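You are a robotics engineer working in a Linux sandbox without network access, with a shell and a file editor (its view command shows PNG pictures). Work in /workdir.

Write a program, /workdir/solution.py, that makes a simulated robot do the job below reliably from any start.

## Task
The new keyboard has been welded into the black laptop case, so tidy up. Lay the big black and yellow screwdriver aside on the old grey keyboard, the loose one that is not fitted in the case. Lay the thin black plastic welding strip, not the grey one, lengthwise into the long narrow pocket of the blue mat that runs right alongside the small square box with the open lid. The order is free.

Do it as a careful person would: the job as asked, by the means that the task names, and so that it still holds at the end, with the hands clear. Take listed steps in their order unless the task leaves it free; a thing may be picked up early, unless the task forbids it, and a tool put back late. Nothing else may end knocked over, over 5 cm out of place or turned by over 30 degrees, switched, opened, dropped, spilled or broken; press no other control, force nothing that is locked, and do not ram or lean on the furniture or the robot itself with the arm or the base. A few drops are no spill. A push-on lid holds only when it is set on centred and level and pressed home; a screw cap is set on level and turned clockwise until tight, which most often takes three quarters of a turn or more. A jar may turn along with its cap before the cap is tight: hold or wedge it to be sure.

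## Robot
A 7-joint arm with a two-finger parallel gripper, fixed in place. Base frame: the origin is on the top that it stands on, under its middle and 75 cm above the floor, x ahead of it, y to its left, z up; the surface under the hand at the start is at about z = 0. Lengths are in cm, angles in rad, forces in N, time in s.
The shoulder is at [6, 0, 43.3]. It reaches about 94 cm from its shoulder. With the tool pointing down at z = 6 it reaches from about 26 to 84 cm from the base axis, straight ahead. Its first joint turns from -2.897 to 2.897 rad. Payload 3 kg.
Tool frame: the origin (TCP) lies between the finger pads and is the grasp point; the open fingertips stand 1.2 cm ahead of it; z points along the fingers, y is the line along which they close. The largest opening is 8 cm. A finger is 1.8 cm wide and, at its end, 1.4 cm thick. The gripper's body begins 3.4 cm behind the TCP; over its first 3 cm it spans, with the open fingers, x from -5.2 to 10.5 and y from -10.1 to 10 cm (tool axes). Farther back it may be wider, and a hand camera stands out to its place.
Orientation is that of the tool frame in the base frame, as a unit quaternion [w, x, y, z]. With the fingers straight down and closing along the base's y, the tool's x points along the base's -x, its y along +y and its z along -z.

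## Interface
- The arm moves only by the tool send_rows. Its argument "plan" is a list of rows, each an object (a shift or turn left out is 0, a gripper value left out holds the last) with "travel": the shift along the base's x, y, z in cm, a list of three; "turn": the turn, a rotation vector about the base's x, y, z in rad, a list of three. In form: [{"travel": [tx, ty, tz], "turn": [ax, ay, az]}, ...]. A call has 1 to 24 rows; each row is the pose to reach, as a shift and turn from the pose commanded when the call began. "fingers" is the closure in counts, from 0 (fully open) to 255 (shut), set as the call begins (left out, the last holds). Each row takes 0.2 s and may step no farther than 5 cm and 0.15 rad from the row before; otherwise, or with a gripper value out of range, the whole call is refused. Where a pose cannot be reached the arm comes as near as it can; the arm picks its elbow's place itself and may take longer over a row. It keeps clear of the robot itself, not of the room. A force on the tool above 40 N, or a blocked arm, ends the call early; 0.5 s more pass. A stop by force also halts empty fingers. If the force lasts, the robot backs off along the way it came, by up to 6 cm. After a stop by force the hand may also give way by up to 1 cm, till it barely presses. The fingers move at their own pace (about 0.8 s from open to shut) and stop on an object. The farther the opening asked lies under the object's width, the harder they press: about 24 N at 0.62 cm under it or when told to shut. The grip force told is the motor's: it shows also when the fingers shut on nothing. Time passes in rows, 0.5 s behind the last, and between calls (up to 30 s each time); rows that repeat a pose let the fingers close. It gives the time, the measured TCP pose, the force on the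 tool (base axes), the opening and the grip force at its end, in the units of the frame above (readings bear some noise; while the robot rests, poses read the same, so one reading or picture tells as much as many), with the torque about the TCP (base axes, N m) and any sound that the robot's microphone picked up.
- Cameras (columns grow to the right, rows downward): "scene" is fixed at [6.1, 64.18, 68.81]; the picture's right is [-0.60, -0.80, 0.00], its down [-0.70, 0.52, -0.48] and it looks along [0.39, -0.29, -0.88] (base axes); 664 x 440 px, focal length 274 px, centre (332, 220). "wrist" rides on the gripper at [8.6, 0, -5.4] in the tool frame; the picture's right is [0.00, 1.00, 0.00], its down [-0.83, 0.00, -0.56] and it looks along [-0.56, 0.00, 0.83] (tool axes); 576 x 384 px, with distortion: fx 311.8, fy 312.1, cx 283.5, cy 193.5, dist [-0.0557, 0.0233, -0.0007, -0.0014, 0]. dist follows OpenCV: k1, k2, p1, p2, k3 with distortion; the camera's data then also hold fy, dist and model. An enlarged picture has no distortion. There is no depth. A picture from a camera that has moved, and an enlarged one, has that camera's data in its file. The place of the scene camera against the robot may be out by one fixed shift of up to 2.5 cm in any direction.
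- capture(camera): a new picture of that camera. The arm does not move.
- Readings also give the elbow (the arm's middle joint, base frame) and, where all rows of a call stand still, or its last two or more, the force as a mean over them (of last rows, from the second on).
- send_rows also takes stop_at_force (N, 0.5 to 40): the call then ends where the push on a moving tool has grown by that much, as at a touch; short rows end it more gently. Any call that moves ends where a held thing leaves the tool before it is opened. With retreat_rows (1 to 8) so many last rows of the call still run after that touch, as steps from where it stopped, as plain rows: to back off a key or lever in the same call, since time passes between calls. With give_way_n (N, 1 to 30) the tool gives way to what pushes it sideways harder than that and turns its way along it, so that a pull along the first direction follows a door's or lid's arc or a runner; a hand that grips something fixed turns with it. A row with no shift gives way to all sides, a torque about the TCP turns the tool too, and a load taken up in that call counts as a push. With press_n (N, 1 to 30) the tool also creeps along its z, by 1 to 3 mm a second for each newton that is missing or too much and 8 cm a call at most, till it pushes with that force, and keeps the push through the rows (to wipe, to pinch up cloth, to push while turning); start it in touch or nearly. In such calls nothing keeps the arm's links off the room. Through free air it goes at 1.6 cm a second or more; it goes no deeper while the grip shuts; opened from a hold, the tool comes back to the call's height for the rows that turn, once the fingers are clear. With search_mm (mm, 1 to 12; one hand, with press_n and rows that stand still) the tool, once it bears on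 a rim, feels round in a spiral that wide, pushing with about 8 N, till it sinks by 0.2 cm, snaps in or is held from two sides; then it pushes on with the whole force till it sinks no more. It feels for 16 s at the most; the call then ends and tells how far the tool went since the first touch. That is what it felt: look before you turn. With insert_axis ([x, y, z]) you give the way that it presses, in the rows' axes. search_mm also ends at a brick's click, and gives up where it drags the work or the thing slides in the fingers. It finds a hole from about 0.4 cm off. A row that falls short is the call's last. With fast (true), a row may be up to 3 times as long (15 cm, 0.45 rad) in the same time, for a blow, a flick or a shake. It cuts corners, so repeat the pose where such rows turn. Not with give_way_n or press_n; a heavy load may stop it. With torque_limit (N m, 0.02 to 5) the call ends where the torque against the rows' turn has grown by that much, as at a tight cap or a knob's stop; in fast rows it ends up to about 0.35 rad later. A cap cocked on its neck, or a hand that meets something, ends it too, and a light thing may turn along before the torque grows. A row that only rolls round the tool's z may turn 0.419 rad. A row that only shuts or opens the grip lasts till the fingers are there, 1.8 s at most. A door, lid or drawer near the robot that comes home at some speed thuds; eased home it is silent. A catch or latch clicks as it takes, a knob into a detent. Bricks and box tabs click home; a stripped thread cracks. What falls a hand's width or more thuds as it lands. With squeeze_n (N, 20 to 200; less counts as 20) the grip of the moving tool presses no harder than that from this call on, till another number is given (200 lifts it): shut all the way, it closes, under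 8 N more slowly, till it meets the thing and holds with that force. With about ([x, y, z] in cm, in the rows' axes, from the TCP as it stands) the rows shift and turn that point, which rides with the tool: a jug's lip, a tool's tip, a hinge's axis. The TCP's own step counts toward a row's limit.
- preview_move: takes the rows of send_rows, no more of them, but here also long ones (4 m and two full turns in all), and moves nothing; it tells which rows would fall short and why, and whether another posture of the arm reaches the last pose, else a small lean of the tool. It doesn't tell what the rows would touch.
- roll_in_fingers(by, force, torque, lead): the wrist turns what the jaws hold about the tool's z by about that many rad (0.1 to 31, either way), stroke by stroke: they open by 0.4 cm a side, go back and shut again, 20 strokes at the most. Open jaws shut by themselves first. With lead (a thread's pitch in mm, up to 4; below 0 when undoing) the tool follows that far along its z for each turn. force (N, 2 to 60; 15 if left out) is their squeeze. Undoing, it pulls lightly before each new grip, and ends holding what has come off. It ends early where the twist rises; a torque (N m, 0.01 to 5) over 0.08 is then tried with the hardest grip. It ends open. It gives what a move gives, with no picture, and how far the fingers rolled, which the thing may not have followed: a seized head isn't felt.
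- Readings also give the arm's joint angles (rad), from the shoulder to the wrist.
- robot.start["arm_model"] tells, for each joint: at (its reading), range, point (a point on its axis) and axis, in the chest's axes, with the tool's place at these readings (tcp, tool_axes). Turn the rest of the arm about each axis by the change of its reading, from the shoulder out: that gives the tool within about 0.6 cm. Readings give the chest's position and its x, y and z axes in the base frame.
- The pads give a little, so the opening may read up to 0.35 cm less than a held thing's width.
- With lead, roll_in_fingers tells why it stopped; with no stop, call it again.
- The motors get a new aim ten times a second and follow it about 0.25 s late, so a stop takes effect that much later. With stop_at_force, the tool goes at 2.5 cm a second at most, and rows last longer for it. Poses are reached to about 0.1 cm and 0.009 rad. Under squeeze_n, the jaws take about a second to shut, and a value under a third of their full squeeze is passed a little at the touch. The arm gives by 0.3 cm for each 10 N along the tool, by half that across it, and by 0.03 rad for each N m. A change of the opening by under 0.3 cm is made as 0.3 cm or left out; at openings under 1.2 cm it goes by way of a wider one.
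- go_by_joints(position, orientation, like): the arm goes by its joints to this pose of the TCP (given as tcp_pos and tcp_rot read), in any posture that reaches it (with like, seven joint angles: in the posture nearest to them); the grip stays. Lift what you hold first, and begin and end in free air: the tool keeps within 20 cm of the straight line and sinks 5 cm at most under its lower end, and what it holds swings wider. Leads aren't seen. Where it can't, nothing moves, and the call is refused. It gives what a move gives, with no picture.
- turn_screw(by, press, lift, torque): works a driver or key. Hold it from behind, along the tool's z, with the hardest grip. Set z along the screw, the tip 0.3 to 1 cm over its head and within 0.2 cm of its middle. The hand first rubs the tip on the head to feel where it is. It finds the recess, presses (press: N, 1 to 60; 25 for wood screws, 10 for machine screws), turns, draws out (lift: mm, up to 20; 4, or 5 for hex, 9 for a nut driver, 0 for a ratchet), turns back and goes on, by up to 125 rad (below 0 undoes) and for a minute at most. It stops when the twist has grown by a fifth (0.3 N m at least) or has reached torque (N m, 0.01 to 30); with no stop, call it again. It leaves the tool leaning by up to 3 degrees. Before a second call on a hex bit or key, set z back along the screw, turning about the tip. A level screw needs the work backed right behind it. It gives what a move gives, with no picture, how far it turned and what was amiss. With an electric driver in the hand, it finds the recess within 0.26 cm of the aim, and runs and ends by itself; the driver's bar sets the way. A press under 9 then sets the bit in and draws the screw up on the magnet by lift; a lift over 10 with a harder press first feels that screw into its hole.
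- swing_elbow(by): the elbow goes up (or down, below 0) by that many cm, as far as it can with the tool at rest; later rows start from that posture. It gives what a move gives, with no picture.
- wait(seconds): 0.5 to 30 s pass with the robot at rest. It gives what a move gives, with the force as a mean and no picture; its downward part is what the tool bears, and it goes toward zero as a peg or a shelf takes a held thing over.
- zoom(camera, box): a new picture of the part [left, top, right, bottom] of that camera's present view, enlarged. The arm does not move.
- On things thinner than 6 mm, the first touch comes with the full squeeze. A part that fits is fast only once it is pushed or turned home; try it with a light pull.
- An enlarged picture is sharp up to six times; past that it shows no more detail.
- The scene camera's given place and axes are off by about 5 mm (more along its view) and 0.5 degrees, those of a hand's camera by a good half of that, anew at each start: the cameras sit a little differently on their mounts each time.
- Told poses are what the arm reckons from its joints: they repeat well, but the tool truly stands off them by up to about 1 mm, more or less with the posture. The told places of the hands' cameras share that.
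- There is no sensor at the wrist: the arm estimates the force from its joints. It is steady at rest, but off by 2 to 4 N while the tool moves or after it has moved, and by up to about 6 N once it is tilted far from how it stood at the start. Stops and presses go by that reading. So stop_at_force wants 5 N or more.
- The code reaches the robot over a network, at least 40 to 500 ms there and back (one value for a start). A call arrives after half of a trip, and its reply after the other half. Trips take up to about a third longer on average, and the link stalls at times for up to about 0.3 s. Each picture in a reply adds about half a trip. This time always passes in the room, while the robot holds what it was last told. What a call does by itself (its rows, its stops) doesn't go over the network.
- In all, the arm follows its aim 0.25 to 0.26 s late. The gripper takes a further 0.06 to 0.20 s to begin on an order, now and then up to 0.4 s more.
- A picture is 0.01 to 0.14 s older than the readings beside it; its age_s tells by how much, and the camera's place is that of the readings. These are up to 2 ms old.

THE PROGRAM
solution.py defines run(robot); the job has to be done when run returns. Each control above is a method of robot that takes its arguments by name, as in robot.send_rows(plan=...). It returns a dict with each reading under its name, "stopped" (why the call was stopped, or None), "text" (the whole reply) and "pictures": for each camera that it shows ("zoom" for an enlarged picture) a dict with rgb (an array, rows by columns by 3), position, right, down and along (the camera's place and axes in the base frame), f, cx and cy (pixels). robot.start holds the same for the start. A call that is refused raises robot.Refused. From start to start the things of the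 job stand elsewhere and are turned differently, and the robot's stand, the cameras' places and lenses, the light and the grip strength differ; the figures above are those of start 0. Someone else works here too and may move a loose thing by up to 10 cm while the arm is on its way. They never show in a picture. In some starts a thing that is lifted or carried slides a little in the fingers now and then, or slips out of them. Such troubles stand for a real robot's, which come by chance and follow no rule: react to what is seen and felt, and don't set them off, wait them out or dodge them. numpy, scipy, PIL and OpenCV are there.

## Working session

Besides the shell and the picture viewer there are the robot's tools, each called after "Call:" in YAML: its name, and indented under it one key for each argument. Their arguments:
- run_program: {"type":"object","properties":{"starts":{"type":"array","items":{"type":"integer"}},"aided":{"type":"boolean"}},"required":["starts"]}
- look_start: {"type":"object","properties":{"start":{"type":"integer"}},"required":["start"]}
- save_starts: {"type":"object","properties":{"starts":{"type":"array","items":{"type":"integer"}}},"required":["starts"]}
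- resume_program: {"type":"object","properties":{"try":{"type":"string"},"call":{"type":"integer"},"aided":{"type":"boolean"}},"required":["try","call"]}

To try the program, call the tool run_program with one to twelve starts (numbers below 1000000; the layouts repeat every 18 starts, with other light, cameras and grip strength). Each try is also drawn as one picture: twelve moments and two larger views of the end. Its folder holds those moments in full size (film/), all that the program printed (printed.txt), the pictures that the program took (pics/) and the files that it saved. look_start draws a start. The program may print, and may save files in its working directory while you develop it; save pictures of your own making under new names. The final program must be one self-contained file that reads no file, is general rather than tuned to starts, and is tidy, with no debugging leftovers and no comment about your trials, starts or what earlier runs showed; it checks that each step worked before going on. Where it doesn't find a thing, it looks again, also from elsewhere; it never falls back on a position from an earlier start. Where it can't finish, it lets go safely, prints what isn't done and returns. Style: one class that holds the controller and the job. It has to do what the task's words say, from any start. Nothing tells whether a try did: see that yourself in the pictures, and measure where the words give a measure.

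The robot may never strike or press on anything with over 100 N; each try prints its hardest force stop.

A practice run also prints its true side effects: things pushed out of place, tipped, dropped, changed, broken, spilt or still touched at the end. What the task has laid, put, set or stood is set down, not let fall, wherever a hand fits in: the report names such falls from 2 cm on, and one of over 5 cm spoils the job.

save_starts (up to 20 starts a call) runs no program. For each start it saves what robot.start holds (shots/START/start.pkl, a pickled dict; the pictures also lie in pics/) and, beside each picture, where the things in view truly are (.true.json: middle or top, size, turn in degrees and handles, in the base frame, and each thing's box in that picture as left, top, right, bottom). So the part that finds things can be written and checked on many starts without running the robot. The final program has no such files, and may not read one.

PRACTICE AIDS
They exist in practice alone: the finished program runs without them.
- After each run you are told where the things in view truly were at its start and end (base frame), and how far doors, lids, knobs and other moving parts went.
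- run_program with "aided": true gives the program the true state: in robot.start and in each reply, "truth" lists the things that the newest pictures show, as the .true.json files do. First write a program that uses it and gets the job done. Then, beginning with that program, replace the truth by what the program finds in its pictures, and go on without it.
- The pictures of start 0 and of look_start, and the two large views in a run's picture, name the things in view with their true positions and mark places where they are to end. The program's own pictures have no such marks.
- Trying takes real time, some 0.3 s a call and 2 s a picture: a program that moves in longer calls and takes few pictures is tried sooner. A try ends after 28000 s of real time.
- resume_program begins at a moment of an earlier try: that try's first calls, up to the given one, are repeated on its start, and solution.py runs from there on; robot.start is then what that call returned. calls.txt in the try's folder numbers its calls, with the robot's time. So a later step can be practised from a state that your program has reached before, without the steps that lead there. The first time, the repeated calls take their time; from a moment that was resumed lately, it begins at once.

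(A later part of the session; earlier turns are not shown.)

View /workdir/runs/002_start1/pics/000_scene.png

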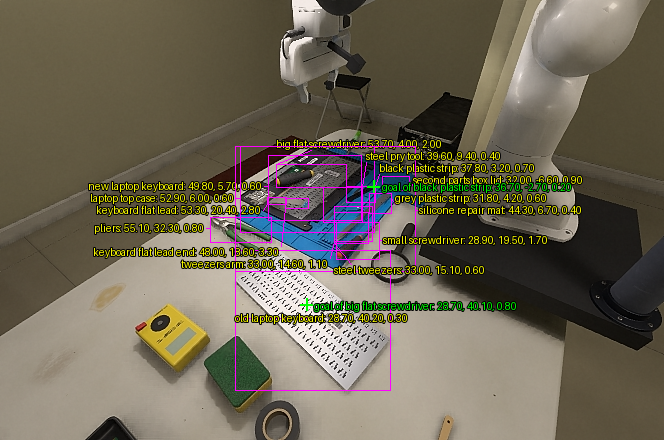

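View /workdir/runs/002_start1/pics/000_wrist.png

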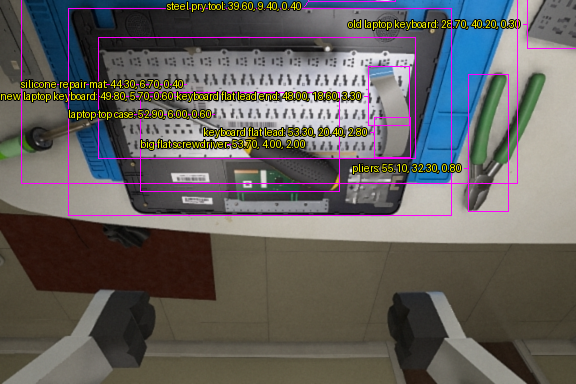

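```bash
cd /workdir; cat > tab.py <<'E'
import json,pickle,sys
import numpy as np
names={}
for s in range(18):
    T={}
    for c in ('scene','wrist'):
        for t in json.load(open(f'shots/{s}/pics/000_{c}.true.json'))['things']: T[t['name']]=t
    for n,t in T.items(): names.setdefault(n,{})[s]=t
for n,d in names.items():
    print(n)
    for s,t in d.items(): print('   ',s,t.get('centre',t.get('top')),t.get('size'),t.get('yaw'),t.get('tilt'),t.get('foot_top_z'), t.get('now',''))
for s in range(18):
    p=pickle.load(open(f'shots/{s}/start.pkl','rb'))
    c=p['pictures']['scene'];w=p['pictures']['wrist']
    print(s,p['tcp_pos'],p['tcp_rot'],c['position'],c['along'],c['f'],c['rgb'].shape,w['f'],w['rgb'].shape,w['position'],w['along'])
E
python3 tab.py
python3 -c "
from PIL import Image
for c in ('scene','wrist'):
  for k in range(2):
    ims=[Image.open(f'shots/{s}/pics/000_{c}.png') for s in range(9*k,9*k+9)]
    w,h=ims[0].size
    M=Image.new('RGB',(3*w,3*h))
    for i,im in enumerate(ims): M.paste(im,((i%3)*w,(i//3)*h))
    M.save(f'pics/m_{c}{k}.png')
"
```

```text
big flat screwdriver
    0 [53.7, 9.0, 2.0] [23.3, 3.4, 3.3] -115.0 17 [-0.9, 4.9] 
    1 [53.7, 4.0, 2.0] [23.3, 3.4, 3.3] -115.0 17 [-0.9, 4.9] 
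    2 [53.7, 9.0, 2.0] [23.3, 3.4, 3.3] -115.0 17 [-0.9, 4.9] 
    3 [53.7, 4.0, 2.0] [23.3, 3.4, 3.3] -115.0 17 [-0.9, 4.9] 
    4 [53.7, 9.0, 2.0] [23.3, 3.4, 3.3] -115.0 17 [-0.9, 4.9] 
    5 [53.7, 9.0, 2.0] [23.3, 3.4, 3.3] -115.0 17 [-0.9, 4.9] 
    6 [53.7, 9.0, 2.0] [23.3, 3.4, 3.3] -115.0 17 [-0.9, 4.9] 
    7 [53.7, 4.0, 2.0] [23.3, 3.4, 3.3] -115.0 17 [-0.9, 4.9] 
    8 [53.7, 4.0, 2.0] [23.3, 3.4, 3.3] -115.0 17 [-0.9, 4.9] 
    9 [53.7, 9.0, 2.0] [23.3, 3.4, 3.3] -115.0 17 [-0.9, 4.9] 
    10 [53.7, 9.0, 2.0] [23.3, 3.4, 3.3] -115.0 17 [-0.9, 4.9] 
    11 [53.7, 9.0, 2.0] [23.3, 3.4, 3.3] -115.0 17 [-0.9, 4.9] 
    12 [53.7, 9.0, 2.0] [23.3, 3.4, 3.3] -115.0 17 [-0.9, 4.9] 
    13 [53.7, 9.0, 2.0] [23.3, 3.4, 3.3] -115.0 17 [-0.9, 4.9] 
    14 [53.7, 9.0, 2.0] [23.3, 3.4, 3.3] -115.0 17 [-0.9, 4.9] 
    15 [53.7, 9.0, 2.0] [23.3, 3.4, 3.3] -115.0 17 [-0.9, 4.9] 
    16 [53.7, 9.0, 2.0] [23.3, 3.4, 3.3] -115.0 17 [-0.9, 4.9] 
    17 [53.7, 9.0, 2.0] [23.3, 3.4, 3.3] -115.0 17 [-0.9, 4.9] 
old laptop keyboard
    0 [27.9, 47.7, 0.3] [31.0, 11.6, 0.5] 6.0 0 [0.0, 0.5] 
    1 [28.7, 40.2, 0.3] [31.0, 11.6, 0.5] 170.0 0 [0.0, 0.5] 
    2 [43.5, 49.1, 0.3] [31.0, 11.6, 0.5] -178.0 0 [0.0, 0.5] 
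    3 [21.5, 39.7, 0.3] [31.0, 11.6, 0.5] -176.0 0 [0.0, 0.5] 
    4 [47.0, 48.0, 0.3] [31.0, 11.6, 0.5] 176.0 0 [0.0, 0.5] 
    5 [25.0, 46.3, 0.3] [31.0, 11.6, 0.5] 13.0 0 [0.0, 0.5] 
    6 [44.5, 48.4, 0.3] [31.0, 11.6, 0.5] 5.0 0 [0.0, 0.5] 
    7 [27.9, 40.9, 0.3] [31.0, 11.6, 0.5] 176.0 0 [0.0, 0.5] 
    8 [28.5, 36.6, 0.3] [31.0, 11.6, 0.5] 176.0 0 [0.0, 0.5] 
    9 [23.2, 46.1, 0.3] [31.0, 11.6, 0.5] 178.0 0 [0.0, 0.5] 
    10 [55.6, 50.3, 0.3] [31.0, 11.6, 0.5] -178.0 0 [0.0, 0.5] 
    11 [27.0, 46.3, 0.3] [31.0, 11.6, 0.5] 179.0 0 [0.0, 0.5] 
    12 [26.2, 49.1, 0.3] [31.0, 11.6, 0.5] -3.0 0 [0.0, 0.5] 
    13 [26.0, 43.9, 0.3] [31.0, 11.6, 0.5] -7.0 0 [0.0, 0.5] 
    14 [27.4, 43.5, 0.3] [31.0, 11.6, 0.5] -174.0 0 [0.0, 0.5] 
    15 [21.5, 42.8, 0.3] [31.0, 11.6, 0.5] 8.0 0 [0.0, 0.5] 
    16 [32.3, 47.2, 0.3] [31.0, 11.6, 0.5] -179.0 0 [0.0, 0.5] 
    17 [41.1, 48.2, 0.3] [31.0, 11.6, 0.5] -176.0 0 [0.0, 0.5] 
black plastic strip
    0 [37.8, 8.2, 0.7] [9.7, 1.8, 0.2] 74.0 0 [0.6, 0.8] 
    1 [37.8, 3.2, 0.7] [9.7, 1.8, 0.2] 74.0 0 [0.6, 0.8] 
    2 [37.8, 8.2, 0.7] [9.7, 1.8, 0.2] 74.0 0 [0.6, 0.8] 
    3 [37.8, 3.2, 0.7] [9.7, 1.8, 0.2] 74.0 0 [0.6, 0.8] 
    4 [37.8, 8.1, 0.7] [9.7, 1.8, 0.2] 74.0 0 [0.6, 0.8] 
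    5 [37.8, 8.1, 0.7] [9.7, 1.8, 0.2] 74.0 0 [0.6, 0.8] 
    6 [37.8, 8.2, 0.7] [9.7, 1.8, 0.2] 74.0 0 [0.6, 0.8] 
    7 [37.8, 3.2, 0.7] [9.7, 1.8, 0.2] 74.0 0 [0.6, 0.8] 
    8 [37.8, 3.2, 0.7] [9.7, 1.8, 0.2] 74.0 0 [0.6, 0.8] 
    9 [37.8, 8.2, 0.7] [9.7, 1.8, 0.2] 74.0 0 [0.6, 0.8] 
    10 [37.8, 8.1, 0.7] [9.7, 1.8, 0.2] 74.0 0 [0.6, 0.8] 
    11 [37.8, 8.2, 0.7] [9.7, 1.8, 0.2] 74.0 0 [0.6, 0.8] 
    12 [37.8, 8.1, 0.7] [9.7, 1.8, 0.2] 74.0 0 [0.6, 0.8] 
    13 [37.8, 8.1, 0.7] [9.7, 1.8, 0.2] 74.0 0 [0.6, 0.8] 
    14 [37.8, 8.2, 0.7] [9.7, 1.8, 0.2] 74.0 0 [0.6, 0.8] 
    15 [37.8, 8.2, 0.7] [9.7, 1.8, 0.2] 74.0 0 [0.6, 0.8] 
    16 [37.8, 8.2, 0.7] [9.7, 1.8, 0.2] 74.0 0 [0.6, 0.8] 
    17 [37.8, 8.1, 0.7] [9.7, 1.8, 0.2] 74.0 0 [0.6, 0.8] 
long mat pocket
    0 [36.7, 2.3, 0.2] [10.4, 3.0] 90.0 None None 
    1 [36.7, -2.7, 0.2] [10.4, 3.0] 90.0 None None 
    2 [36.7, 2.3, 0.2] [10.4, 3.0] 90.0 None None 
    3 [36.7, -2.7, 0.2] [10.4, 3.0] 90.0 None None 
    4 [36.7, 2.3, 0.2] [10.4, 3.0] 90.0 None None 
    5 [36.7, 2.3, 0.2] [10.4, 3.0] 90.0 None None 
    6 [36.7, 2.3, 0.2] [10.4, 3.0] 90.0 None None 
    7 [36.7, -2.7, 0.2] [10.4, 3.0] 90.0 None None 
    8 [36.7, -2.7, 0.2] [10.4, 3.0] 90.0 None None 
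    9 [36.7, 2.3, 0.2] [10.4, 3.0] 90.0 None None 
    10 [36.7, 2.3, 0.2] [10.4, 3.0] 90.0 None None 
    11 [36.7, 2.3, 0.2] [10.4, 3.0] 90.0 None None 
    12 [36.7, 2.3, 0.2] [10.4, 3.0] 90.0 None None 
    13 [36.7, 2.3, 0.2] [10.4, 3.0] 90.0 None None 
    14 [36.7, 2.3, 0.2] [10.4, 3.0] 90.0 None None 
    15 [36.7, 2.3, 0.2] [10.4, 3.0] 90.0 None None 
    16 [36.7, 2.3, 0.2] [10.4, 3.0] 90.0 None None 
    17 [36.7, 2.3, 0.2] [10.4, 3.0] 90.0 None None 
keyboard flat lead end
    0 [48.0, 23.6, 3.3] None None None None -0.0
    1 [48.0, 18.6, 3.3] None None None None -0.0
    2 [48.0, 23.6, 3.3] None None None None -0.0
    3 [48.0, 18.6, 3.3] None None None None -0.0
    4 [48.0, 23.5, 3.3] None None None None -0.0
    5 [48.0, 23.5, 3.3] None None None None -0.0
    6 [48.0, 23.6, 3.3] None None None None -0.0
    7 [48.0, 18.6, 3.3] None None None None -0.0
    8 [48.0, 18.6, 3.3] None None None None -0.0
    9 [48.0, 23.6, 3.3] None None None None -0.0
    10 [48.0, 23.5, 3.3] None None None None -0.0
    11 [48.0, 23.6, 3.3] None None None None -0.0
    12 [48.0, 23.5, 3.3] None None None None -0.0
    13 [48.0, 23.5, 3.3] None None None None -0.0
    14 [48.0, 23.6, 3.3] None None None None -0.0
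    15 [48.0, 23.6, 3.3] None None None None -0.0
    16 [48.0, 23.6, 3.3] None None None None -0.0
    17 [48.0, 23.5, 3.3] None None None None -0.0
keyboard flat lead
    0 [53.3, 25.4, 2.8] None None None None -0.1
    1 [53.3, 20.4, 2.8] None None None None -0.1
    2 [53.3, 25.4, 2.8] None None None None -0.1
    3 [53.3, 20.4, 2.8] None None None None -0.1
    4 [53.3, 25.3, 2.8] None None None None -0.1
    6 [53.3, 25.4, 2.8] None None None None -0.1
    7 [53.3, 20.4, 2.8] None None None None -0.1
    8 [53.3, 20.4, 2.8] None None None None -0.1
    9 [53.3, 25.4, 2.8] None None None None -0.1
    10 [53.3, 25.3, 2.8] None None None None -0.1
    12 [53.3, 25.3, 2.8] None None None None -0.1
    13 [53.3, 25.3, 2.8] None None None None -0.1
    14 [53.3, 25.4, 2.8] None None None None -0.1
    15 [53.3, 25.4, 2.8] None None None None -0.1
    16 [53.3, 25.4, 2.8] None None None None -0.1
    17 [53.3, 25.3, 2.8] None None None None -0.1
pliers
    0 [55.1, 37.3, 0.8] [17.3, 4.0, 1.6] 2.0 1 [-0.2, 1.7] 
    1 [55.1, 32.3, 0.8] [17.3, 4.0, 1.6] 2.0 1 [-0.2, 1.7] 
    2 [55.1, 37.3, 0.8] [17.3, 4.0, 1.6] 2.0 1 [-0.2, 1.7] 
    3 [55.1, 32.3, 0.8] [17.3, 4.0, 1.6] 2.0 1 [-0.2, 1.7] 
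    4 [55.1, 37.2, 0.8] [17.3, 4.0, 1.6] 2.0 1 [-0.2, 1.7] 
    6 [55.1, 37.3, 0.8] [17.3, 4.0, 1.6] 2.0 1 [-0.2, 1.7] 
    7 [55.1, 32.3, 0.8] [17.3, 4.0, 1.6] 2.0 1 [-0.2, 1.7] 
    8 [55.1, 32.3, 0.8] [17.3, 4.0, 1.6] 2.0 1 [-0.2, 1.7] 
    9 [55.1, 37.3, 0.8] [17.3, 4.0, 1.6] 2.0 1 [-0.2, 1.7] 
    10 [55.1, 37.2, 0.8] [17.3, 4.0, 1.6] 2.0 1 [-0.2, 1.7] 
    12 [55.1, 37.2, 0.8] [17.3, 4.0, 1.6] 2.0 1 [-0.2, 1.7] 
    13 [55.1, 37.2, 0.8] [17.3, 4.0, 1.6] 2.0 1 [-0.2, 1.7] 
    14 [55.1, 37.3, 0.8] [17.3, 4.0, 1.6] 2.0 1 [-0.2, 1.7] 
    16 [55.1, 37.3, 0.8] [17.3, 4.0, 1.6] 2.0 1 [-0.2, 1.7] 
    17 [55.1, 37.2, 0.8] [17.3, 4.0, 1.6] 2.0 1 [-0.2, 1.7] 
tweezers arm
    0 [33.0, 19.6, 1.1] None None None None -0.0
    1 [33.0, 14.6, 1.1] None None None None -0.0
    2 [33.0, 19.6, 1.1] None None None None -0.0
    3 [33.0, 14.6, 1.1] None None None None -0.0
    4 [33.0, 19.6, 1.1] None None None None -0.0
    6 [33.0, 19.6, 1.1] None None None None -0.0
    7 [33.0, 14.6, 1.1] None None None None -0.0
    8 [33.0, 14.6, 1.1] None None None None -0.0
    9 [33.0, 19.6, 1.1] None None None None -0.0
    10 [33.0, 19.6, 1.1] None None None None -0.0
    11 [33.0, 19.6, 1.1] None None None None -0.0
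    12 [33.0, 19.6, 1.1] None None None None -0.0
    13 [33.0, 19.6, 1.1] None None None None -0.0
    14 [33.0, 19.6, 1.1] None None None None -0.0
    15 [33.0, 19.6, 1.1] None None None None -0.0
    16 [33.0, 19.6, 1.1] None None None None -0.0
    17 [33.0, 19.6, 1.1] None None None None -0.0
steel pry tool
    0 [39.6, 14.4, 0.4] [18.3, 0.8, 0.3] 88.0 0 [0.2, 0.5] 
    1 [39.6, 9.4, 0.4] [18.3, 0.8, 0.3] 88.0 0 [0.2, 0.5] 
    2 [39.6, 14.4, 0.4] [18.3, 0.8, 0.3] 88.0 0 [0.2, 0.5] 
    3 [39.6, 9.4, 0.4] [18.3, 0.8, 0.3] 88.0 0 [0.2, 0.5] 
    4 [39.6, 14.4, 0.4] [18.3, 0.8, 0.3] 88.0 0 [0.2, 0.5] 
    5 [39.6, 14.4, 0.4] [18.3, 0.8, 0.3] 88.0 0 [0.2, 0.5] 
    6 [39.6, 14.4, 0.4] [18.3, 0.8, 0.3] 88.0 0 [0.2, 0.5] 
    7 [39.6, 9.4, 0.4] [18.3, 0.8, 0.3] 88.0 0 [0.2, 0.5] 
    8 [39.6, 9.4, 0.4] [18.3, 0.8, 0.3] 88.0 0 [0.2, 0.5] 
    9 [39.6, 14.4, 0.4] [18.3, 0.8, 0.3] 88.0 0 [0.2, 0.5] 
    10 [39.6, 14.4, 0.4] [18.3, 0.8, 0.3] 88.0 0 [0.2, 0.5] 
    11 [39.6, 14.4, 0.4] [18.3, 0.8, 0.3] 88.0 0 [0.2, 0.5] 
    12 [39.6, 14.4, 0.4] [18.3, 0.8, 0.3] 88.0 0 [0.2, 0.5] 
    13 [39.6, 14.4, 0.4] [18.3, 0.8, 0.3] 88.0 0 [0.2, 0.5] 
    14 [39.6, 14.4, 0.4] [18.3, 0.8, 0.3] 88.0 0 [0.2, 0.5] 
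    15 [39.6, 14.4, 0.4] [18.3, 0.8, 0.3] 88.0 0 [0.2, 0.5] 
    16 [39.6, 14.4, 0.4] [18.3, 0.8, 0.3] 88.0 0 [0.2, 0.5] 
    17 [39.6, 14.4, 0.4] [18.3, 0.8, 0.3] 88.0 0 [0.2, 0.5] 
small screwdriver
    0 [28.9, 24.5, 1.7] [15.8, 2.5, 2.4] -96.0 4 [0.0, 3.4] 
    1 [28.9, 19.5, 1.7] [15.8, 2.5, 2.4] -96.0 4 [0.0, 3.4] 
    2 [28.9, 24.5, 1.7] [15.8, 2.5, 2.4] -96.0 4 [0.0, 3.4] 
    4 [28.9, 24.5, 1.7] [15.8, 2.5, 2.4] -96.0 4 [0.0, 3.4] 
    6 [28.9, 24.5, 1.7] [15.8, 2.5, 2.4] -96.0 4 [0.0, 3.4] 
    7 [28.9, 19.5, 1.7] [15.8, 2.5, 2.4] -96.0 4 [0.0, 3.4] 
    8 [28.9, 19.5, 1.7] [15.8, 2.5, 2.4] -96.0 4 [0.0, 3.4] 
    9 [28.9, 24.5, 1.7] [15.8, 2.5, 2.4] -96.0 4 [0.0, 3.4] 
    10 [28.9, 24.5, 1.7] [15.8, 2.5, 2.4] -96.0 4 [0.0, 3.4] 
    11 [28.9, 24.5, 1.7] [15.8, 2.5, 2.4] -96.0 4 [0.0, 3.4] 
    12 [28.9, 24.5, 1.7] [15.8, 2.5, 2.4] -96.0 4 [0.0, 3.4] 
    13 [28.9, 24.5, 1.7] [15.8, 2.5, 2.4] -96.0 4 [0.0, 3.4] 
    14 [28.9, 24.5, 1.7] [15.8, 2.5, 2.4] -96.0 4 [0.0, 3.4] 
steel tweezers
    0 [33.0, 20.1, 0.6] [15.8, 1.1, 0.1] 86.0 3 [0.2, 1.0] 
    1 [33.0, 15.1, 0.6] [15.8, 1.1, 0.1] 86.0 3 [0.2, 1.0] 
    2 [33.0, 20.1, 0.6] [15.8, 1.1, 0.1] 86.0 3 [0.2, 1.0] 
    4 [33.0, 20.1, 0.6] [15.8, 1.1, 0.1] 86.0 3 [0.2, 1.0] 
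    6 [33.0, 20.1, 0.6] [15.8, 1.1, 0.1] 86.0 3 [0.2, 1.0] 
    7 [33.0, 15.1, 0.6] [15.8, 1.1, 0.1] 86.0 3 [0.2, 1.0] 
    8 [33.0, 15.1, 0.6] [15.8, 1.1, 0.1] 86.0 3 [0.2, 1.0] 
    10 [33.0, 20.1, 0.6] [15.8, 1.1, 0.1] 86.0 3 [0.2, 1.0] 
    11 [33.0, 20.1, 0.6] [15.8, 1.1, 0.1] 86.0 3 [0.2, 1.0] 
    12 [33.0, 20.1, 0.6] [15.8, 1.1, 0.1] 86.0 3 [0.2, 1.0] 
    13 [33.0, 20.1, 0.6] [15.8, 1.1, 0.1] 86.0 3 [0.2, 1.0] 
    14 [33.0, 20.1, 0.6] [15.8, 1.1, 0.1] 86.0 3 [0.2, 1.0] 
    17 [33.0, 20.1, 0.6] [15.8, 1.1, 0.1] 86.0 3 [0.2, 1.0] 
new laptop keyboard
    0 [49.8, 10.7, 0.6] [31.0, 13.0, 0.7] 90.0 0 [0.2, 0.9] 
    1 [49.8, 5.7, 0.6] [31.0, 13.0, 0.7] 90.0 0 [0.2, 0.9] 
    3 [49.8, 5.7, 0.6] [31.0, 13.0, 0.7] 90.0 0 [0.2, 0.9] 
    5 [49.8, 10.7, 0.6] [31.0, 13.0, 0.7] 90.0 0 [0.2, 0.9] 
    6 [49.8, 10.7, 0.6] [31.0, 13.0, 0.7] 90.0 0 [0.2, 0.9] 
    7 [49.8, 5.7, 0.6] [31.0, 13.0, 0.7] 90.0 0 [0.2, 0.9] 
    8 [49.8, 5.7, 0.6] [31.0, 13.0, 0.7] 90.0 0 [0.2, 0.9] 
    9 [49.8, 10.7, 0.6] [31.0, 13.0, 0.7] 90.0 0 [0.2, 0.9] 
    14 [49.8, 10.7, 0.6] [31.0, 13.0, 0.7] 90.0 0 [0.2, 0.9] 
    15 [49.8, 10.7, 0.6] [31.0, 13.0, 0.7] 90.0 0 [0.2, 0.9] 
    16 [49.8, 10.7, 0.6] [31.0, 13.0, 0.7] 90.0 0 [0.2, 0.9] 
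    17 [49.8, 10.7, 0.6] [31.0, 13.0, 0.7] 90.0 0 [0.2, 0.9] 
laptop top case
    0 [52.9, 11.0, 0.6] [35.4, 24.0, 0.9] 90.0 0 [0.2, 1.1] 
    1 [52.9, 6.0, 0.6] [35.4, 24.0, 0.9] 90.0 0 [0.2, 1.1] 
    3 [52.9, 6.0, 0.6] [35.4, 24.0, 0.9] 90.0 0 [0.2, 1.1] 
    5 [52.9, 11.0, 0.6] [35.4, 24.0, 0.9] 90.0 0 [0.2, 1.1] 
    6 [52.9, 11.0, 0.6] [35.4, 24.0, 0.9] 90.0 0 [0.2, 1.1] 
    7 [52.9, 6.0, 0.6] [35.4, 24.0, 0.9] 90.0 0 [0.2, 1.1] 
    8 [52.9, 6.0, 0.6] [35.4, 24.0, 0.9] 90.0 0 [0.2, 1.1] 
    9 [52.9, 11.0, 0.6] [35.4, 24.0, 0.9] 90.0 0 [0.2, 1.1] 
    14 [52.9, 11.0, 0.6] [35.4, 24.0, 0.9] 90.0 0 [0.2, 1.1] 
    15 [52.9, 11.0, 0.6] [35.4, 24.0, 0.9] 90.0 0 [0.2, 1.1] 
    16 [52.9, 11.0, 0.6] [35.4, 24.0, 0.9] 90.0 0 [0.2, 1.1] 
    17 [52.9, 11.0, 0.6] [35.4, 24.0, 0.9] 90.0 0 [0.2, 1.1] 
silicone repair mat
    0 [44.3, 11.7, 0.4] [45.4, 31.6, 0.8] 90.0 0 [0.0, 0.8] 
    1 [44.3, 6.7, 0.4] [45.4, 31.6, 0.8] 90.0 0 [0.0, 0.8] 
    2 [44.3, 11.7, 0.4] [45.4, 31.6, 0.8] 90.0 0 [0.0, 0.8] 
    3 [44.3, 6.7, 0.4] [45.4, 31.6, 0.8] 90.0 0 [0.0, 0.8] 
    5 [44.3, 11.7, 0.4] [45.4, 31.6, 0.8] 90.0 0 [0.0, 0.8] 
    6 [44.3, 11.7, 0.4] [45.4, 31.6, 0.8] 90.0 0 [0.0, 0.8] 
    7 [44.3, 6.7, 0.4] [45.4, 31.6, 0.8] 90.0 0 [0.0, 0.8] 
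    8 [44.3, 6.7, 0.4] [45.4, 31.6, 0.8] 90.0 0 [0.0, 0.8] 
    9 [44.3, 11.7, 0.4] [45.4, 31.6, 0.8] 90.0 0 [0.0, 0.8] 
    13 [44.3, 11.7, 0.4] [45.4, 31.6, 0.8] 90.0 0 [0.0, 0.8] 
    14 [44.3, 11.7, 0.4] [45.4, 31.6, 0.8] 90.0 0 [0.0, 0.8] 
    15 [44.3, 11.7, 0.4] [45.4, 31.6, 0.8] 90.0 0 [0.0, 0.8] 
    16 [44.3, 11.7, 0.4] [45.4, 31.6, 0.8] 90.0 0 [0.0, 0.8] 
    17 [44.3, 11.7, 0.4] [45.4, 31.6, 0.8] 90.0 0 [0.0, 0.8] 
grey plastic strip
    0 [31.8, 9.2, 0.6] [9.1, 2.2, 0.2] 83.0 4 [0.2, 1.1] 
    1 [31.8, 4.2, 0.6] [9.1, 2.2, 0.2] 83.0 4 [0.2, 1.1] 
    2 [31.8, 9.2, 0.6] [9.1, 2.2, 0.2] 83.0 4 [0.2, 1.1] 
    3 [31.8, 4.2, 0.6] [9.1, 2.2, 0.2] 83.0 4 [0.2, 1.1] 
    5 [31.8, 9.1, 0.6] [9.1, 2.2, 0.2] 83.0 4 [0.2, 1.1] 
    6 [31.8, 9.2, 0.6] [9.1, 2.2, 0.2] 83.0 4 [0.2, 1.1] 
    7 [31.8, 4.2, 0.6] [9.1, 2.2, 0.2] 83.0 4 [0.2, 1.1] 
    8 [31.8, 4.2, 0.6] [9.1, 2.2, 0.2] 83.0 4 [0.2, 1.1] 
    9 [31.8, 9.2, 0.6] [9.1, 2.2, 0.2] 83.0 4 [0.2, 1.1] 
    11 [31.8, 9.2, 0.6] [9.1, 2.2, 0.2] 83.0 4 [0.2, 1.1] 
    13 [31.8, 9.1, 0.6] [9.1, 2.2, 0.2] 83.0 4 [0.2, 1.1] 
    14 [31.8, 9.2, 0.6] [9.1, 2.2, 0.2] 83.0 4 [0.2, 1.1] 
    15 [31.8, 9.2, 0.6] [9.1, 2.2, 0.2] 83.0 4 [0.2, 1.1] 
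    16 [31.8, 9.2, 0.6] [9.1, 2.2, 0.2] 83.0 4 [0.2, 1.1] 
    17 [31.8, 9.1, 0.6] [9.1, 2.2, 0.2] 83.0 4 [0.2, 1.1] 
magnifying glass
    0 [20.0, 22.0, 0.9] [19.0, 8.3, 1.8] 95.0 0 [0.0, 1.8] 
    2 [20.0, 22.0, 0.9] [19.0, 8.3, 1.8] 95.0 0 [0.0, 1.8] 
    4 [20.0, 22.0, 0.9] [19.0, 8.3, 1.8] 95.0 0 [0.0, 1.8] 
    7 [20.0, 17.0, 0.9] [19.0, 8.3, 1.8] 95.0 0 [0.0, 1.8] 
    10 [20.0, 22.0, 0.9] [19.0, 8.3, 1.8] 95.0 0 [0.0, 1.8] 
    11 [20.0, 22.0, 0.9] [19.0, 8.3, 1.8] 95.0 0 [0.0, 1.8] 
    12 [20.0, 22.0, 0.9] [19.0, 8.3, 1.8] 95.0 0 [0.0, 1.8] 
    13 [20.0, 22.0, 0.9] [19.0, 8.3, 1.8] 95.0 0 [0.0, 1.8] 
second parts box lid
    1 [32.0, -6.6, 0.9] None None None None -0.0
    3 [32.0, -6.6, 0.9] None None None None -0.0
    5 [32.0, -1.6, 0.9] None None None None -0.0
    6 [32.0, -1.6, 0.9] None None None None -0.0
    8 [32.0, -6.6, 0.9] None None None None -0.0
    9 [32.0, -1.6, 0.9] None None None None -0.0
    15 [32.0, -1.6, 0.9] None None None None -0.0
    16 [32.0, -1.6, 0.9] None None None None -0.0
    17 [32.0, -1.6, 0.9] None None None None -0.0
sponge
    2 [30.0, 61.0, 1.6] None None None None 
    4 [30.0, 61.0, 1.6] None None None None 
    10 [30.0, 61.0, 1.6] None None None None 
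    11 [30.0, 61.0, 1.6] None None None None 
    12 [30.0, 61.0, 1.6] None None None None 
    13 [30.0, 61.0, 1.6] None None None None 
insulating tape
    2 [20.0, 63.0, 1.0] [6.2, 6.2, 1.9] 90.0 0 [0.0, 1.9] 
    4 [20.0, 63.0, 1.0] [6.2, 6.2, 1.9] 90.0 0 [0.0, 1.9] 
    10 [20.0, 63.0, 1.0] [6.2, 6.2, 1.9] 90.0 0 [0.0, 1.9] 
    11 [20.0, 63.0, 1.0] [6.2, 6.2, 1.9] 90.0 0 [0.0, 1.9] 
    12 [20.0, 63.0, 1.0] [6.2, 6.2, 1.9] 90.0 0 [0.0, 1.9] 
green soldering iron
    3 [53.9, -20.0, 1.4] [22.6, 2.7, 2.7] 108.0 4 [-0.8, 3.5] 
    5 [53.9, -15.0, 1.4] [22.6, 2.7, 2.7] 108.0 4 [-0.8, 3.5] 
    15 [53.9, -15.0, 1.4] [22.6, 2.7, 2.7] 108.0 4 [-0.8, 3.5] 
    16 [53.9, -15.0, 1.4] [22.6, 2.7, 2.7] 108.0 4 [-0.8, 3.5] 
    17 [53.9, -15.0, 1.4] [22.6, 2.7, 2.7] 108.0 4 [-0.8, 3.5] 
first parts box lid
    3 [32.0, -11.1, 0.9] None None None None -0.0
    5 [32.0, -6.1, 0.9] None None None None -0.0
    15 [32.0, -6.1, 0.9] None None None None -0.0
    16 [32.0, -6.1, 0.9] None None None None -0.0
tip thermometer
    4 [44.0, 63.0, 1.6] [6.8, 11.0, 3.2] 90.0 0 [0.0, 3.2] 
    10 [44.0, 63.0, 1.6] [6.8, 11.0, 3.2] 90.0 0 [0.0, 3.2] 
    11 [44.0, 63.0, 1.6] [6.8, 11.0, 3.2] 90.0 0 [0.0, 3.2] 
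    12 [44.0, 63.0, 1.6] [6.8, 11.0, 3.2] 90.0 0 [0.0, 3.2] 
thermometer switch
    4 [48.8, 65.3, 3.1] None None None None -12.0
    10 [48.8, 65.3, 3.1] None None None None -12.0
    12 [48.8, 65.3, 3.1] None None None None -12.0
steel bracket
    5 [41.5, -14.2, 0.1] [4.0, 15.4, 0.3] 90.0 0 [0.0, 0.3] 
    15 [41.5, -14.2, 0.1] [4.0, 15.4, 0.3] 90.0 0 [0.0, 0.3] 
third parts box lid
    5 [25.0, 2.5, 0.5] None None None None 185.6
    9 [25.0, 2.5, 0.5] None None None None 185.6
soldering iron stand
    5 [27.0, -16.1, 4.7] [7.2, 14.3, 9.4] 63.0 0 [0.0, 9.4] 
small wooden brush
    11 [0.0, 55.0, 0.4] [13.9, 3.0, 0.7] 90.0 0 [0.0, 0.7] 
plastic chip
    13 [35.6, 13.4, 0.3] [0.7, 0.5, 0.2] 98.0 0 [0.2, 0.4] 
    14 [35.5, 13.4, 0.3] [0.7, 0.5, 0.2] 98.0 0 [0.2, 0.4] 
0 [48.02, 28.89, 27.73] [0.0, 0.001, 1.0, 0.0] [ 6.1  64.18 68.81] [ 0.3858 -0.2861 -0.8771] 274.3 (440, 664, 3) 311.8 (384, 576, 3) [39.54 28.93 33.22] [ 5.629e-01 -7.000e-04 -8.265e-01]
1 [47.83, 7.89, 28.14] [-0.001, -0.001, 1.0, 0.0] [ 6.18 63.24 53.4 ] [ 0.4144 -0.6176 -0.6685] 302.5 (440, 664, 3) 311.8 (384, 576, 3) [39.09  7.97 33.63] [ 0.5625  0.0016 -0.8268]
2 [25.78, 34.37, 31.61] [0.0, 0.0, 1.0, 0.0] [39.09 64.39 68.68] [-0.322  -0.2128 -0.9225] 249.9 (440, 664, 3) 311.8 (384, 576, 3) [17.26 34.46 37.1 ] [ 5.624e-01  1.000e-04 -8.268e-01]
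3 [55.67, 5.8, 22.92] [0.0, -0.001, 1.0, 0.0] [23.27 63.88 53.02] [ 0.4464 -0.3917 -0.8045] 252.2 (440, 664, 3) 311.8 (384, 576, 3) [47.11  5.67 28.37] [ 5.629e-01 -4.000e-04 -8.266e-01]
4 [33.25, 44.01, 26.21] [0.0, 0.002, 1.0, -0.001] [ 38.74 -63.43  69.28] [-0.4402  0.5483 -0.711 ] 289.6 (440, 664, 3) 311.8 (384, 576, 3) [24.69 44.15 31.66] [ 0.5617 -0.0036 -0.8273]
5 [48.45, -2.05, 26.1] [0.0, 0.0, 1.0, 0.0] [ 6.8  49.89 53.1 ] [ 0.6315 -0.038  -0.7744] 266.7 (440, 664, 3) 311.8 (384, 576, 3) [39.77 -1.95 31.57] [ 0.5628 -0.001  -0.8266]
6 [50.85, 22.42, 29.62] [-0.001, -0.001, 1.0, 0.0] [ 7.03 64.3  53.43] [ 0.7117 -0.2423 -0.6594] 269.9 (440, 664, 3) 311.8 (384, 576, 3) [42.13 22.33 35.09] [ 5.612e-01  1.000e-04 -8.277e-01]
7 [50.44, 24.27, 23.6] [0.0, -0.002, 1.0, 0.0] [ 6.58 64.88 68.94] [ 0.5527 -0.0398 -0.8324] 305.3 (440, 664, 3) 311.8 (384, 576, 3) [41.82 24.12 29.08] [ 0.562   0.0027 -0.8272]
8 [55.06, 10.11, 24.19] [0.0, 0.0, 1.0, 0.0] [ 5.53 62.86 53.5 ] [ 0.188  -0.7498 -0.6343] 295.2 (440, 664, 3) 311.8 (384, 576, 3) [46.49  9.99 29.66] [ 0.5621 -0.001  -0.8271]
9 [45.2, 17.53, 33.31] [-0.001, 0.001, 1.0, 0.0] [21.46 63.22 69.15] [-0.1868 -0.6246 -0.7583] 250.0 (440, 664, 3) 311.8 (384, 576, 3) [36.69 17.62 38.78] [ 0.5621 -0.0012 -0.8271]
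10 [33.43, 43.75, 29.11] [0.0, 0.0, 1.0, 0.0] [ 39.49 -48.11  69.24] [-0.1782  0.6621 -0.7279] 272.7 (440, 664, 3) 311.8 (384, 576, 3) [24.87 43.83 34.58] [ 5.634e-01 -8.000e-04 -8.261e-01]
11 [16.97, 38.11, 27.42] [0.0, 0.0, 1.0, -0.001] [38.95 63.57 53.08] [-0.3673 -0.4979 -0.7856] 340.5 (440, 664, 3) 311.8 (384, 576, 3) [ 8.41 38.22 32.88] [ 0.5621 -0.0018 -0.8271]
12 [35.36, 40.24, 25.01] [0.0, 0.0, 1.0, 0.0] [ 6.01 49.01 52.83] [ 0.3528 -0.3439 -0.8702] 338.9 (440, 664, 3) 311.8 (384, 576, 3) [26.7  40.18 30.48] [ 5.611e-01 -2.000e-04 -8.278e-01]
13 [37.66, 34.41, 29.36] [0.0, 0.0, 1.0, 0.0] [ 6.32 49.08 52.95] [ 0.4607 -0.3207 -0.8276] 271.0 (440, 664, 3) 311.8 (384, 576, 3) [28.94 34.34 34.85] [ 0.561  -0.0014 -0.8278]
14 [41.64, 26.2, 24.41] [0.001, -0.004, 1.0, 0.001] [ 5.19 63.15 53.16] [ 0.0668 -0.6505 -0.7565] 267.9 (440, 664, 3) 311.8 (384, 576, 3) [32.92 26.08 29.86] [ 0.5642  0.0053 -0.8256]
15 [52.41, 5.18, 23.77] [0.0, 0.0, 1.0, 0.0] [21.76 63.03 53.26] [-0.082  -0.6905 -0.7187] 292.3 (440, 664, 3) 311.8 (384, 576, 3) [43.8   5.05 29.23] [ 0.5633 -0.0021 -0.8262]
16 [55.25, 9.03, 24.73] [0.0, 0.0, 1.0, 0.0] [ 40.87 -47.83  53.67] [ 0.3022  0.7604 -0.5749] 319.0 (440, 664, 3) 311.8 (384, 576, 3) [46.54  8.95 30.19] [ 5.634e-01 -5.000e-04 -8.262e-01]
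17 [54.69, 12.1, 25.26] [0.0, 0.0, 1.0, 0.0] [ 5.84 63.13 53.33] [ 0.2949 -0.656  -0.6948] 331.1 (440, 664, 3) 311.8 (384, 576, 3) [46.2  12.12 30.75] [ 0.5635 -0.0014 -0.8261]
```

View /workdir/pics/m_scene0.png

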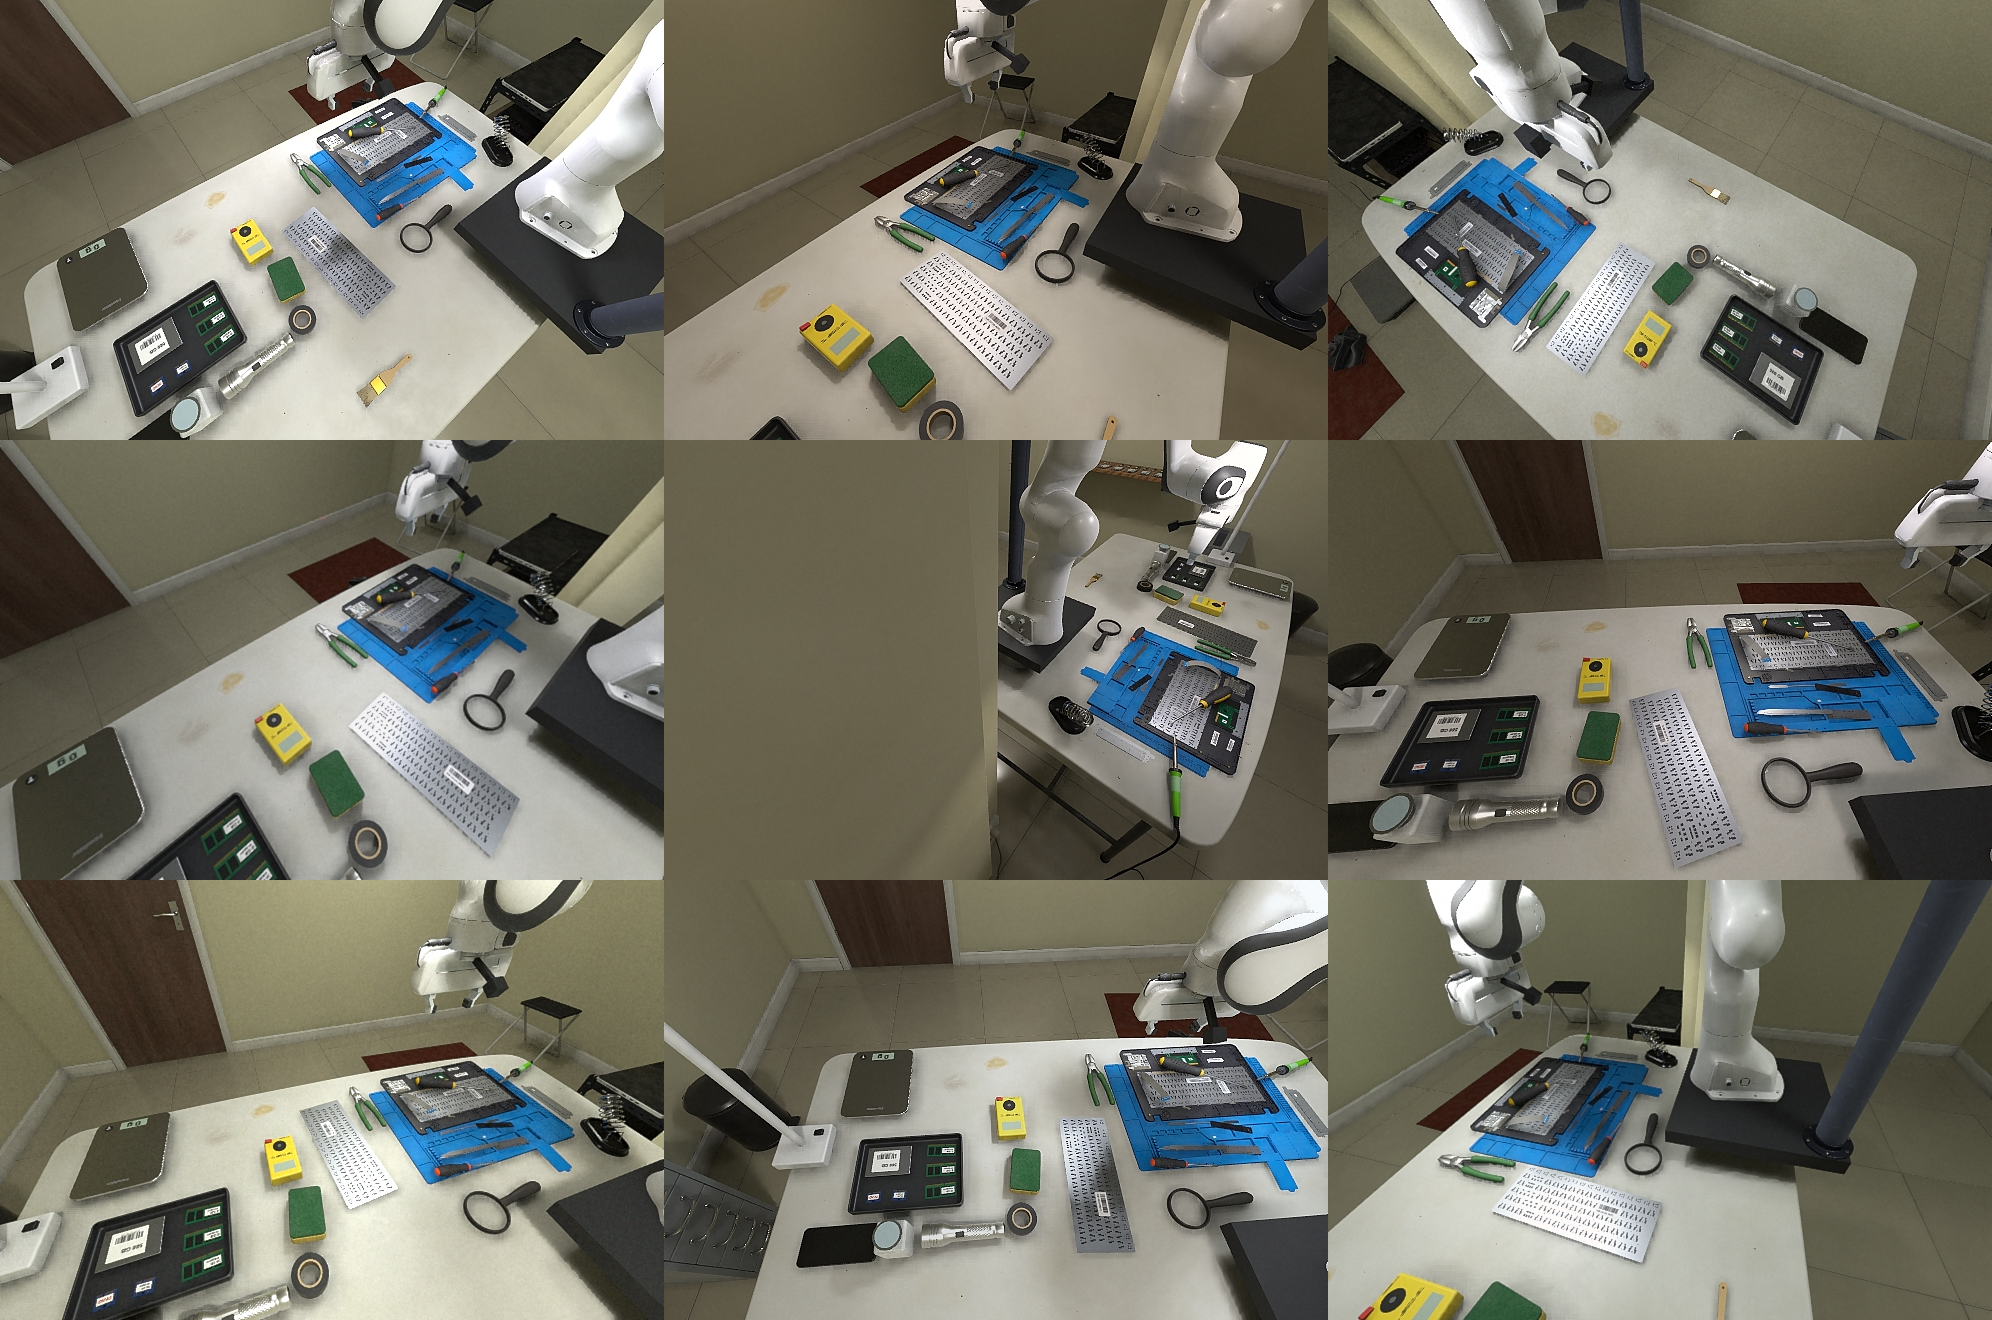

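View /workdir/pics/m_wrist0.png

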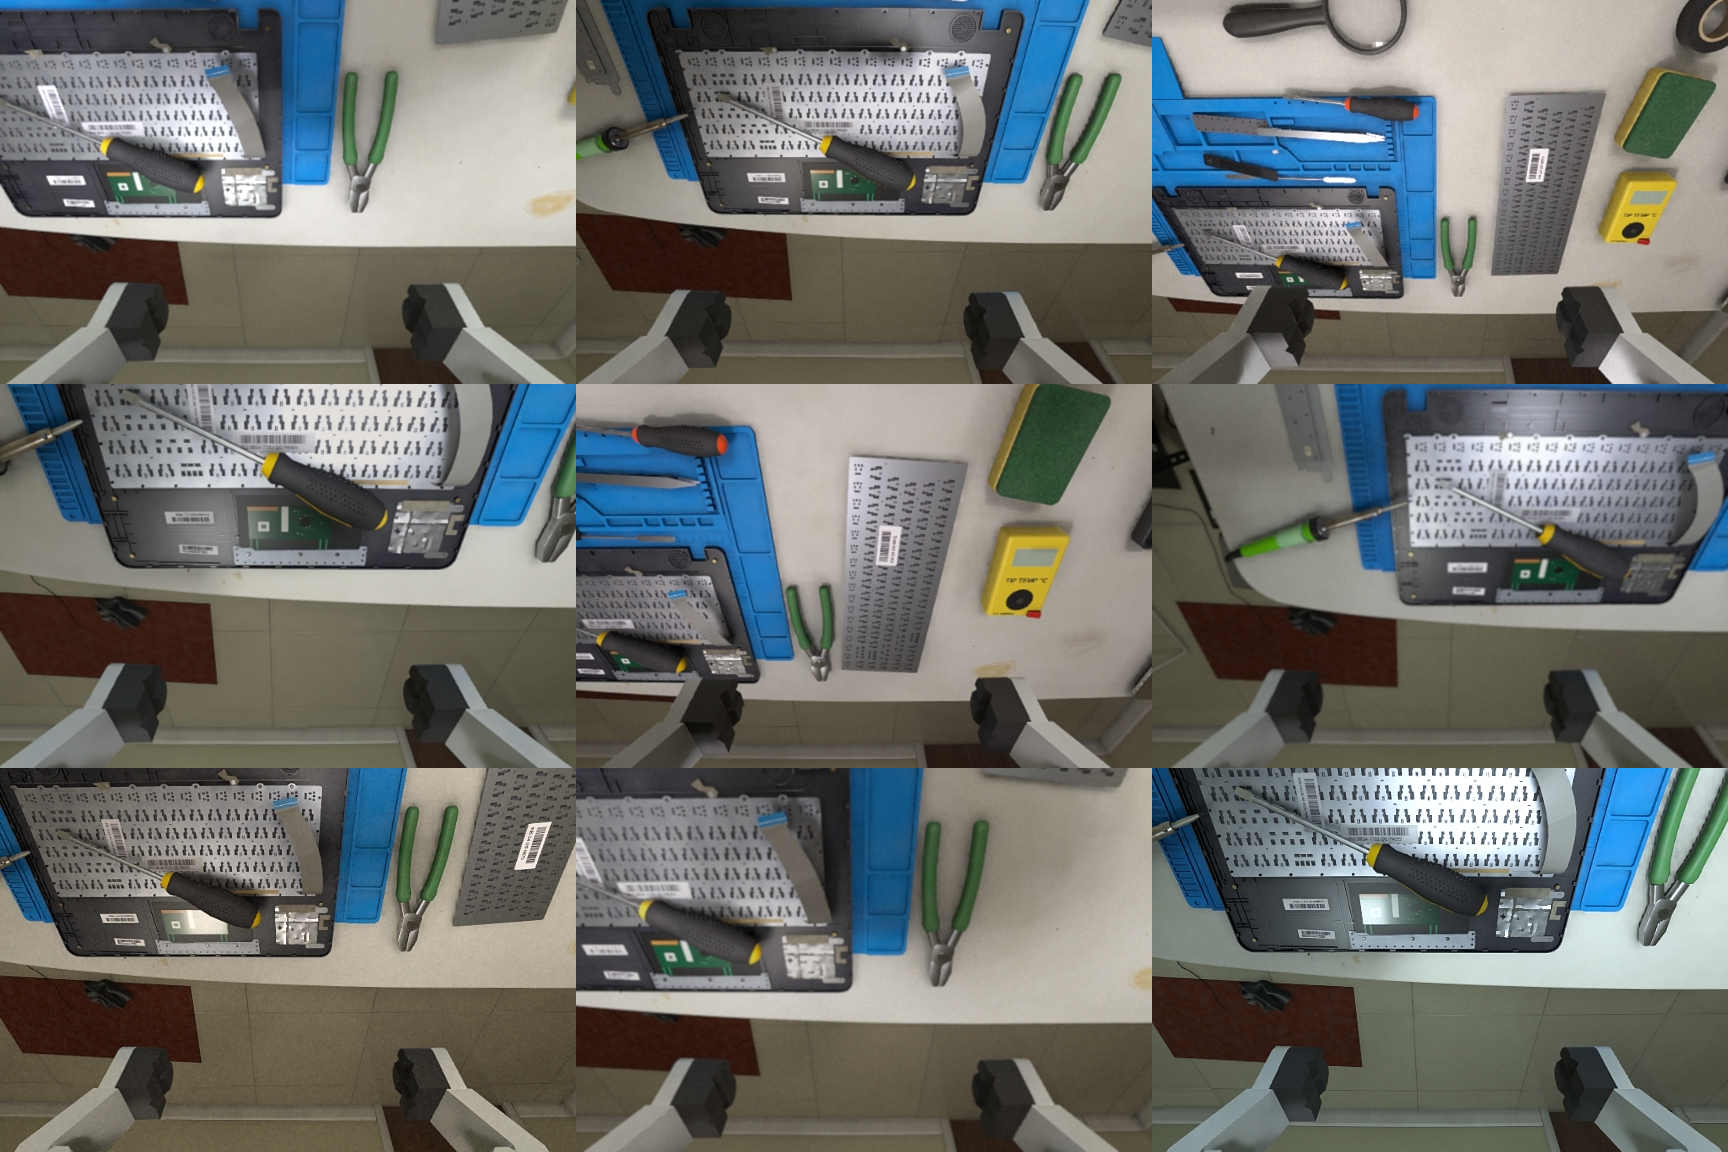

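```bash
cd /workdir; cat > lib.py <<'E'
import numpy as np, cv2, pickle, math
from scipy.spatial.transform import Rotation as Rot
def q2R(q): return Rot.from_quat([q[1],q[2],q[3],q[0]])
DOWN=Rot.from_matrix(np.array([[-1,0,0],[0,1,0],[0,0,-1.]]))
def ori(yaw=0,tilt=0): return Rot.from_euler('z',yaw)*Rot.from_euler('y',tilt)*DOWN
CAM=np.array([8.6,0,-5.4]); ALONG=np.array([-0.5625,0,0.8268])
class Arm:
    def __init__(s,robot):
        s.r=robot; s.last=robot.start
        s.p=np.array(s.last['tcp_pos'],float); s.R=q2R(s.last['tcp_rot']); s.n=0
    def move(s,p,R=None,step=4.0,**kw):
        R=s.R if R is None else R
        p=np.array(p,float)
        d=p-s.p; rv=(R*s.R.inv()).as_rotvec()
        n=max(1,int(np.ceil(max(np.linalg.norm(d)/step,np.linalg.norm(rv)/0.13))))
        while n>0:
            k=min(n,24)
            d=p-s.p; rv=(R*s.R.inv()).as_rotvec()
            plan=[{'travel':(d*i/n).tolist(),'turn':(rv*i/n).tolist()} for i in range(1,k+1)]
            s.last=s.r.send_rows(plan=plan,**kw)
            s.p=s.p+d*k/n; s.R=Rot.from_rotvec(rv*k/n)*s.R; n-=k
            if s.last['stopped']:
                s.p=np.array(s.last['tcp_pos'],float); s.R=q2R(s.last['tcp_rot']); break
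        s.show()
        return s.last
    def show(s):
        l=s.last
        print('t',l['time_s'],'p',l['tcp_pos'],'cmd',s.p.round(2),'q',l['tcp_rot'],'F',l['contact_force'],'w',l['width'],'g',l['gripper_force'],'stop',l['stopped'],list(l.get('pictures',{})))
    def look(s,target,dist,yaw=0,tilt=0.597):
        R=ori(yaw,tilt)
        c=np.array(target)-R.apply(ALONG)*dist
        return s.move(c-R.apply(CAM),R)
    def save(s,name,rep):
        pickle.dump(rep,open(name+'.pkl','wb'))
E
cat > mk.sh <<'E'
#!/bin/bash
cat lib.py $1 > solution.py
E
chmod +x mk.sh
cat > e1.py <<'E'
def run(robot):
    a=Arm(robot)
    a.look([42,10,0],45); print(a.last['text'])
    r=robot.capture(camera='wrist'); a.save('over',r); print(r['text'])
    a.look([35,5,0],22)
    r=robot.capture(camera='wrist'); a.save('close',r)
    r=robot.zoom(camera='wrist',box=[144,96,432,288]); a.save('closez',r); print(r['text'], {k:v for k,v in r['pictures']['zoom'].items() if k!='rgb'}, r['pictures']['zoom']['rgb'].shape)
    a.look([37,7,0],18,tilt=0.0)
    r=robot.capture(camera='wrist'); a.save('obl',r)
    r=robot.zoom(camera='wrist',box=[144,96,432,288]); a.save('oblz',r)
    a.look([37,7,0],20,yaw=1.4,tilt=0.0)
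    r=robot.zoom(camera='wrist',box=[144,96,432,288]); a.save('obl2z',r)
    a.move(a.p+[0,0,10])
    a.look([54,10,0],25)
    r=robot.capture(camera='wrist'); a.save('sd',r)
    a.move(a.p+[0,0,1],fingers=255)
    a.move(a.p+[0,0,1],fingers=255)
    r=robot.capture(camera='wrist'); a.save('shut',r)
    r=robot.zoom(camera='scene',box=[300,60,480,180]); a.save('scz',r)
E
./mk.sh e1.py
```

```text
(no output)
```

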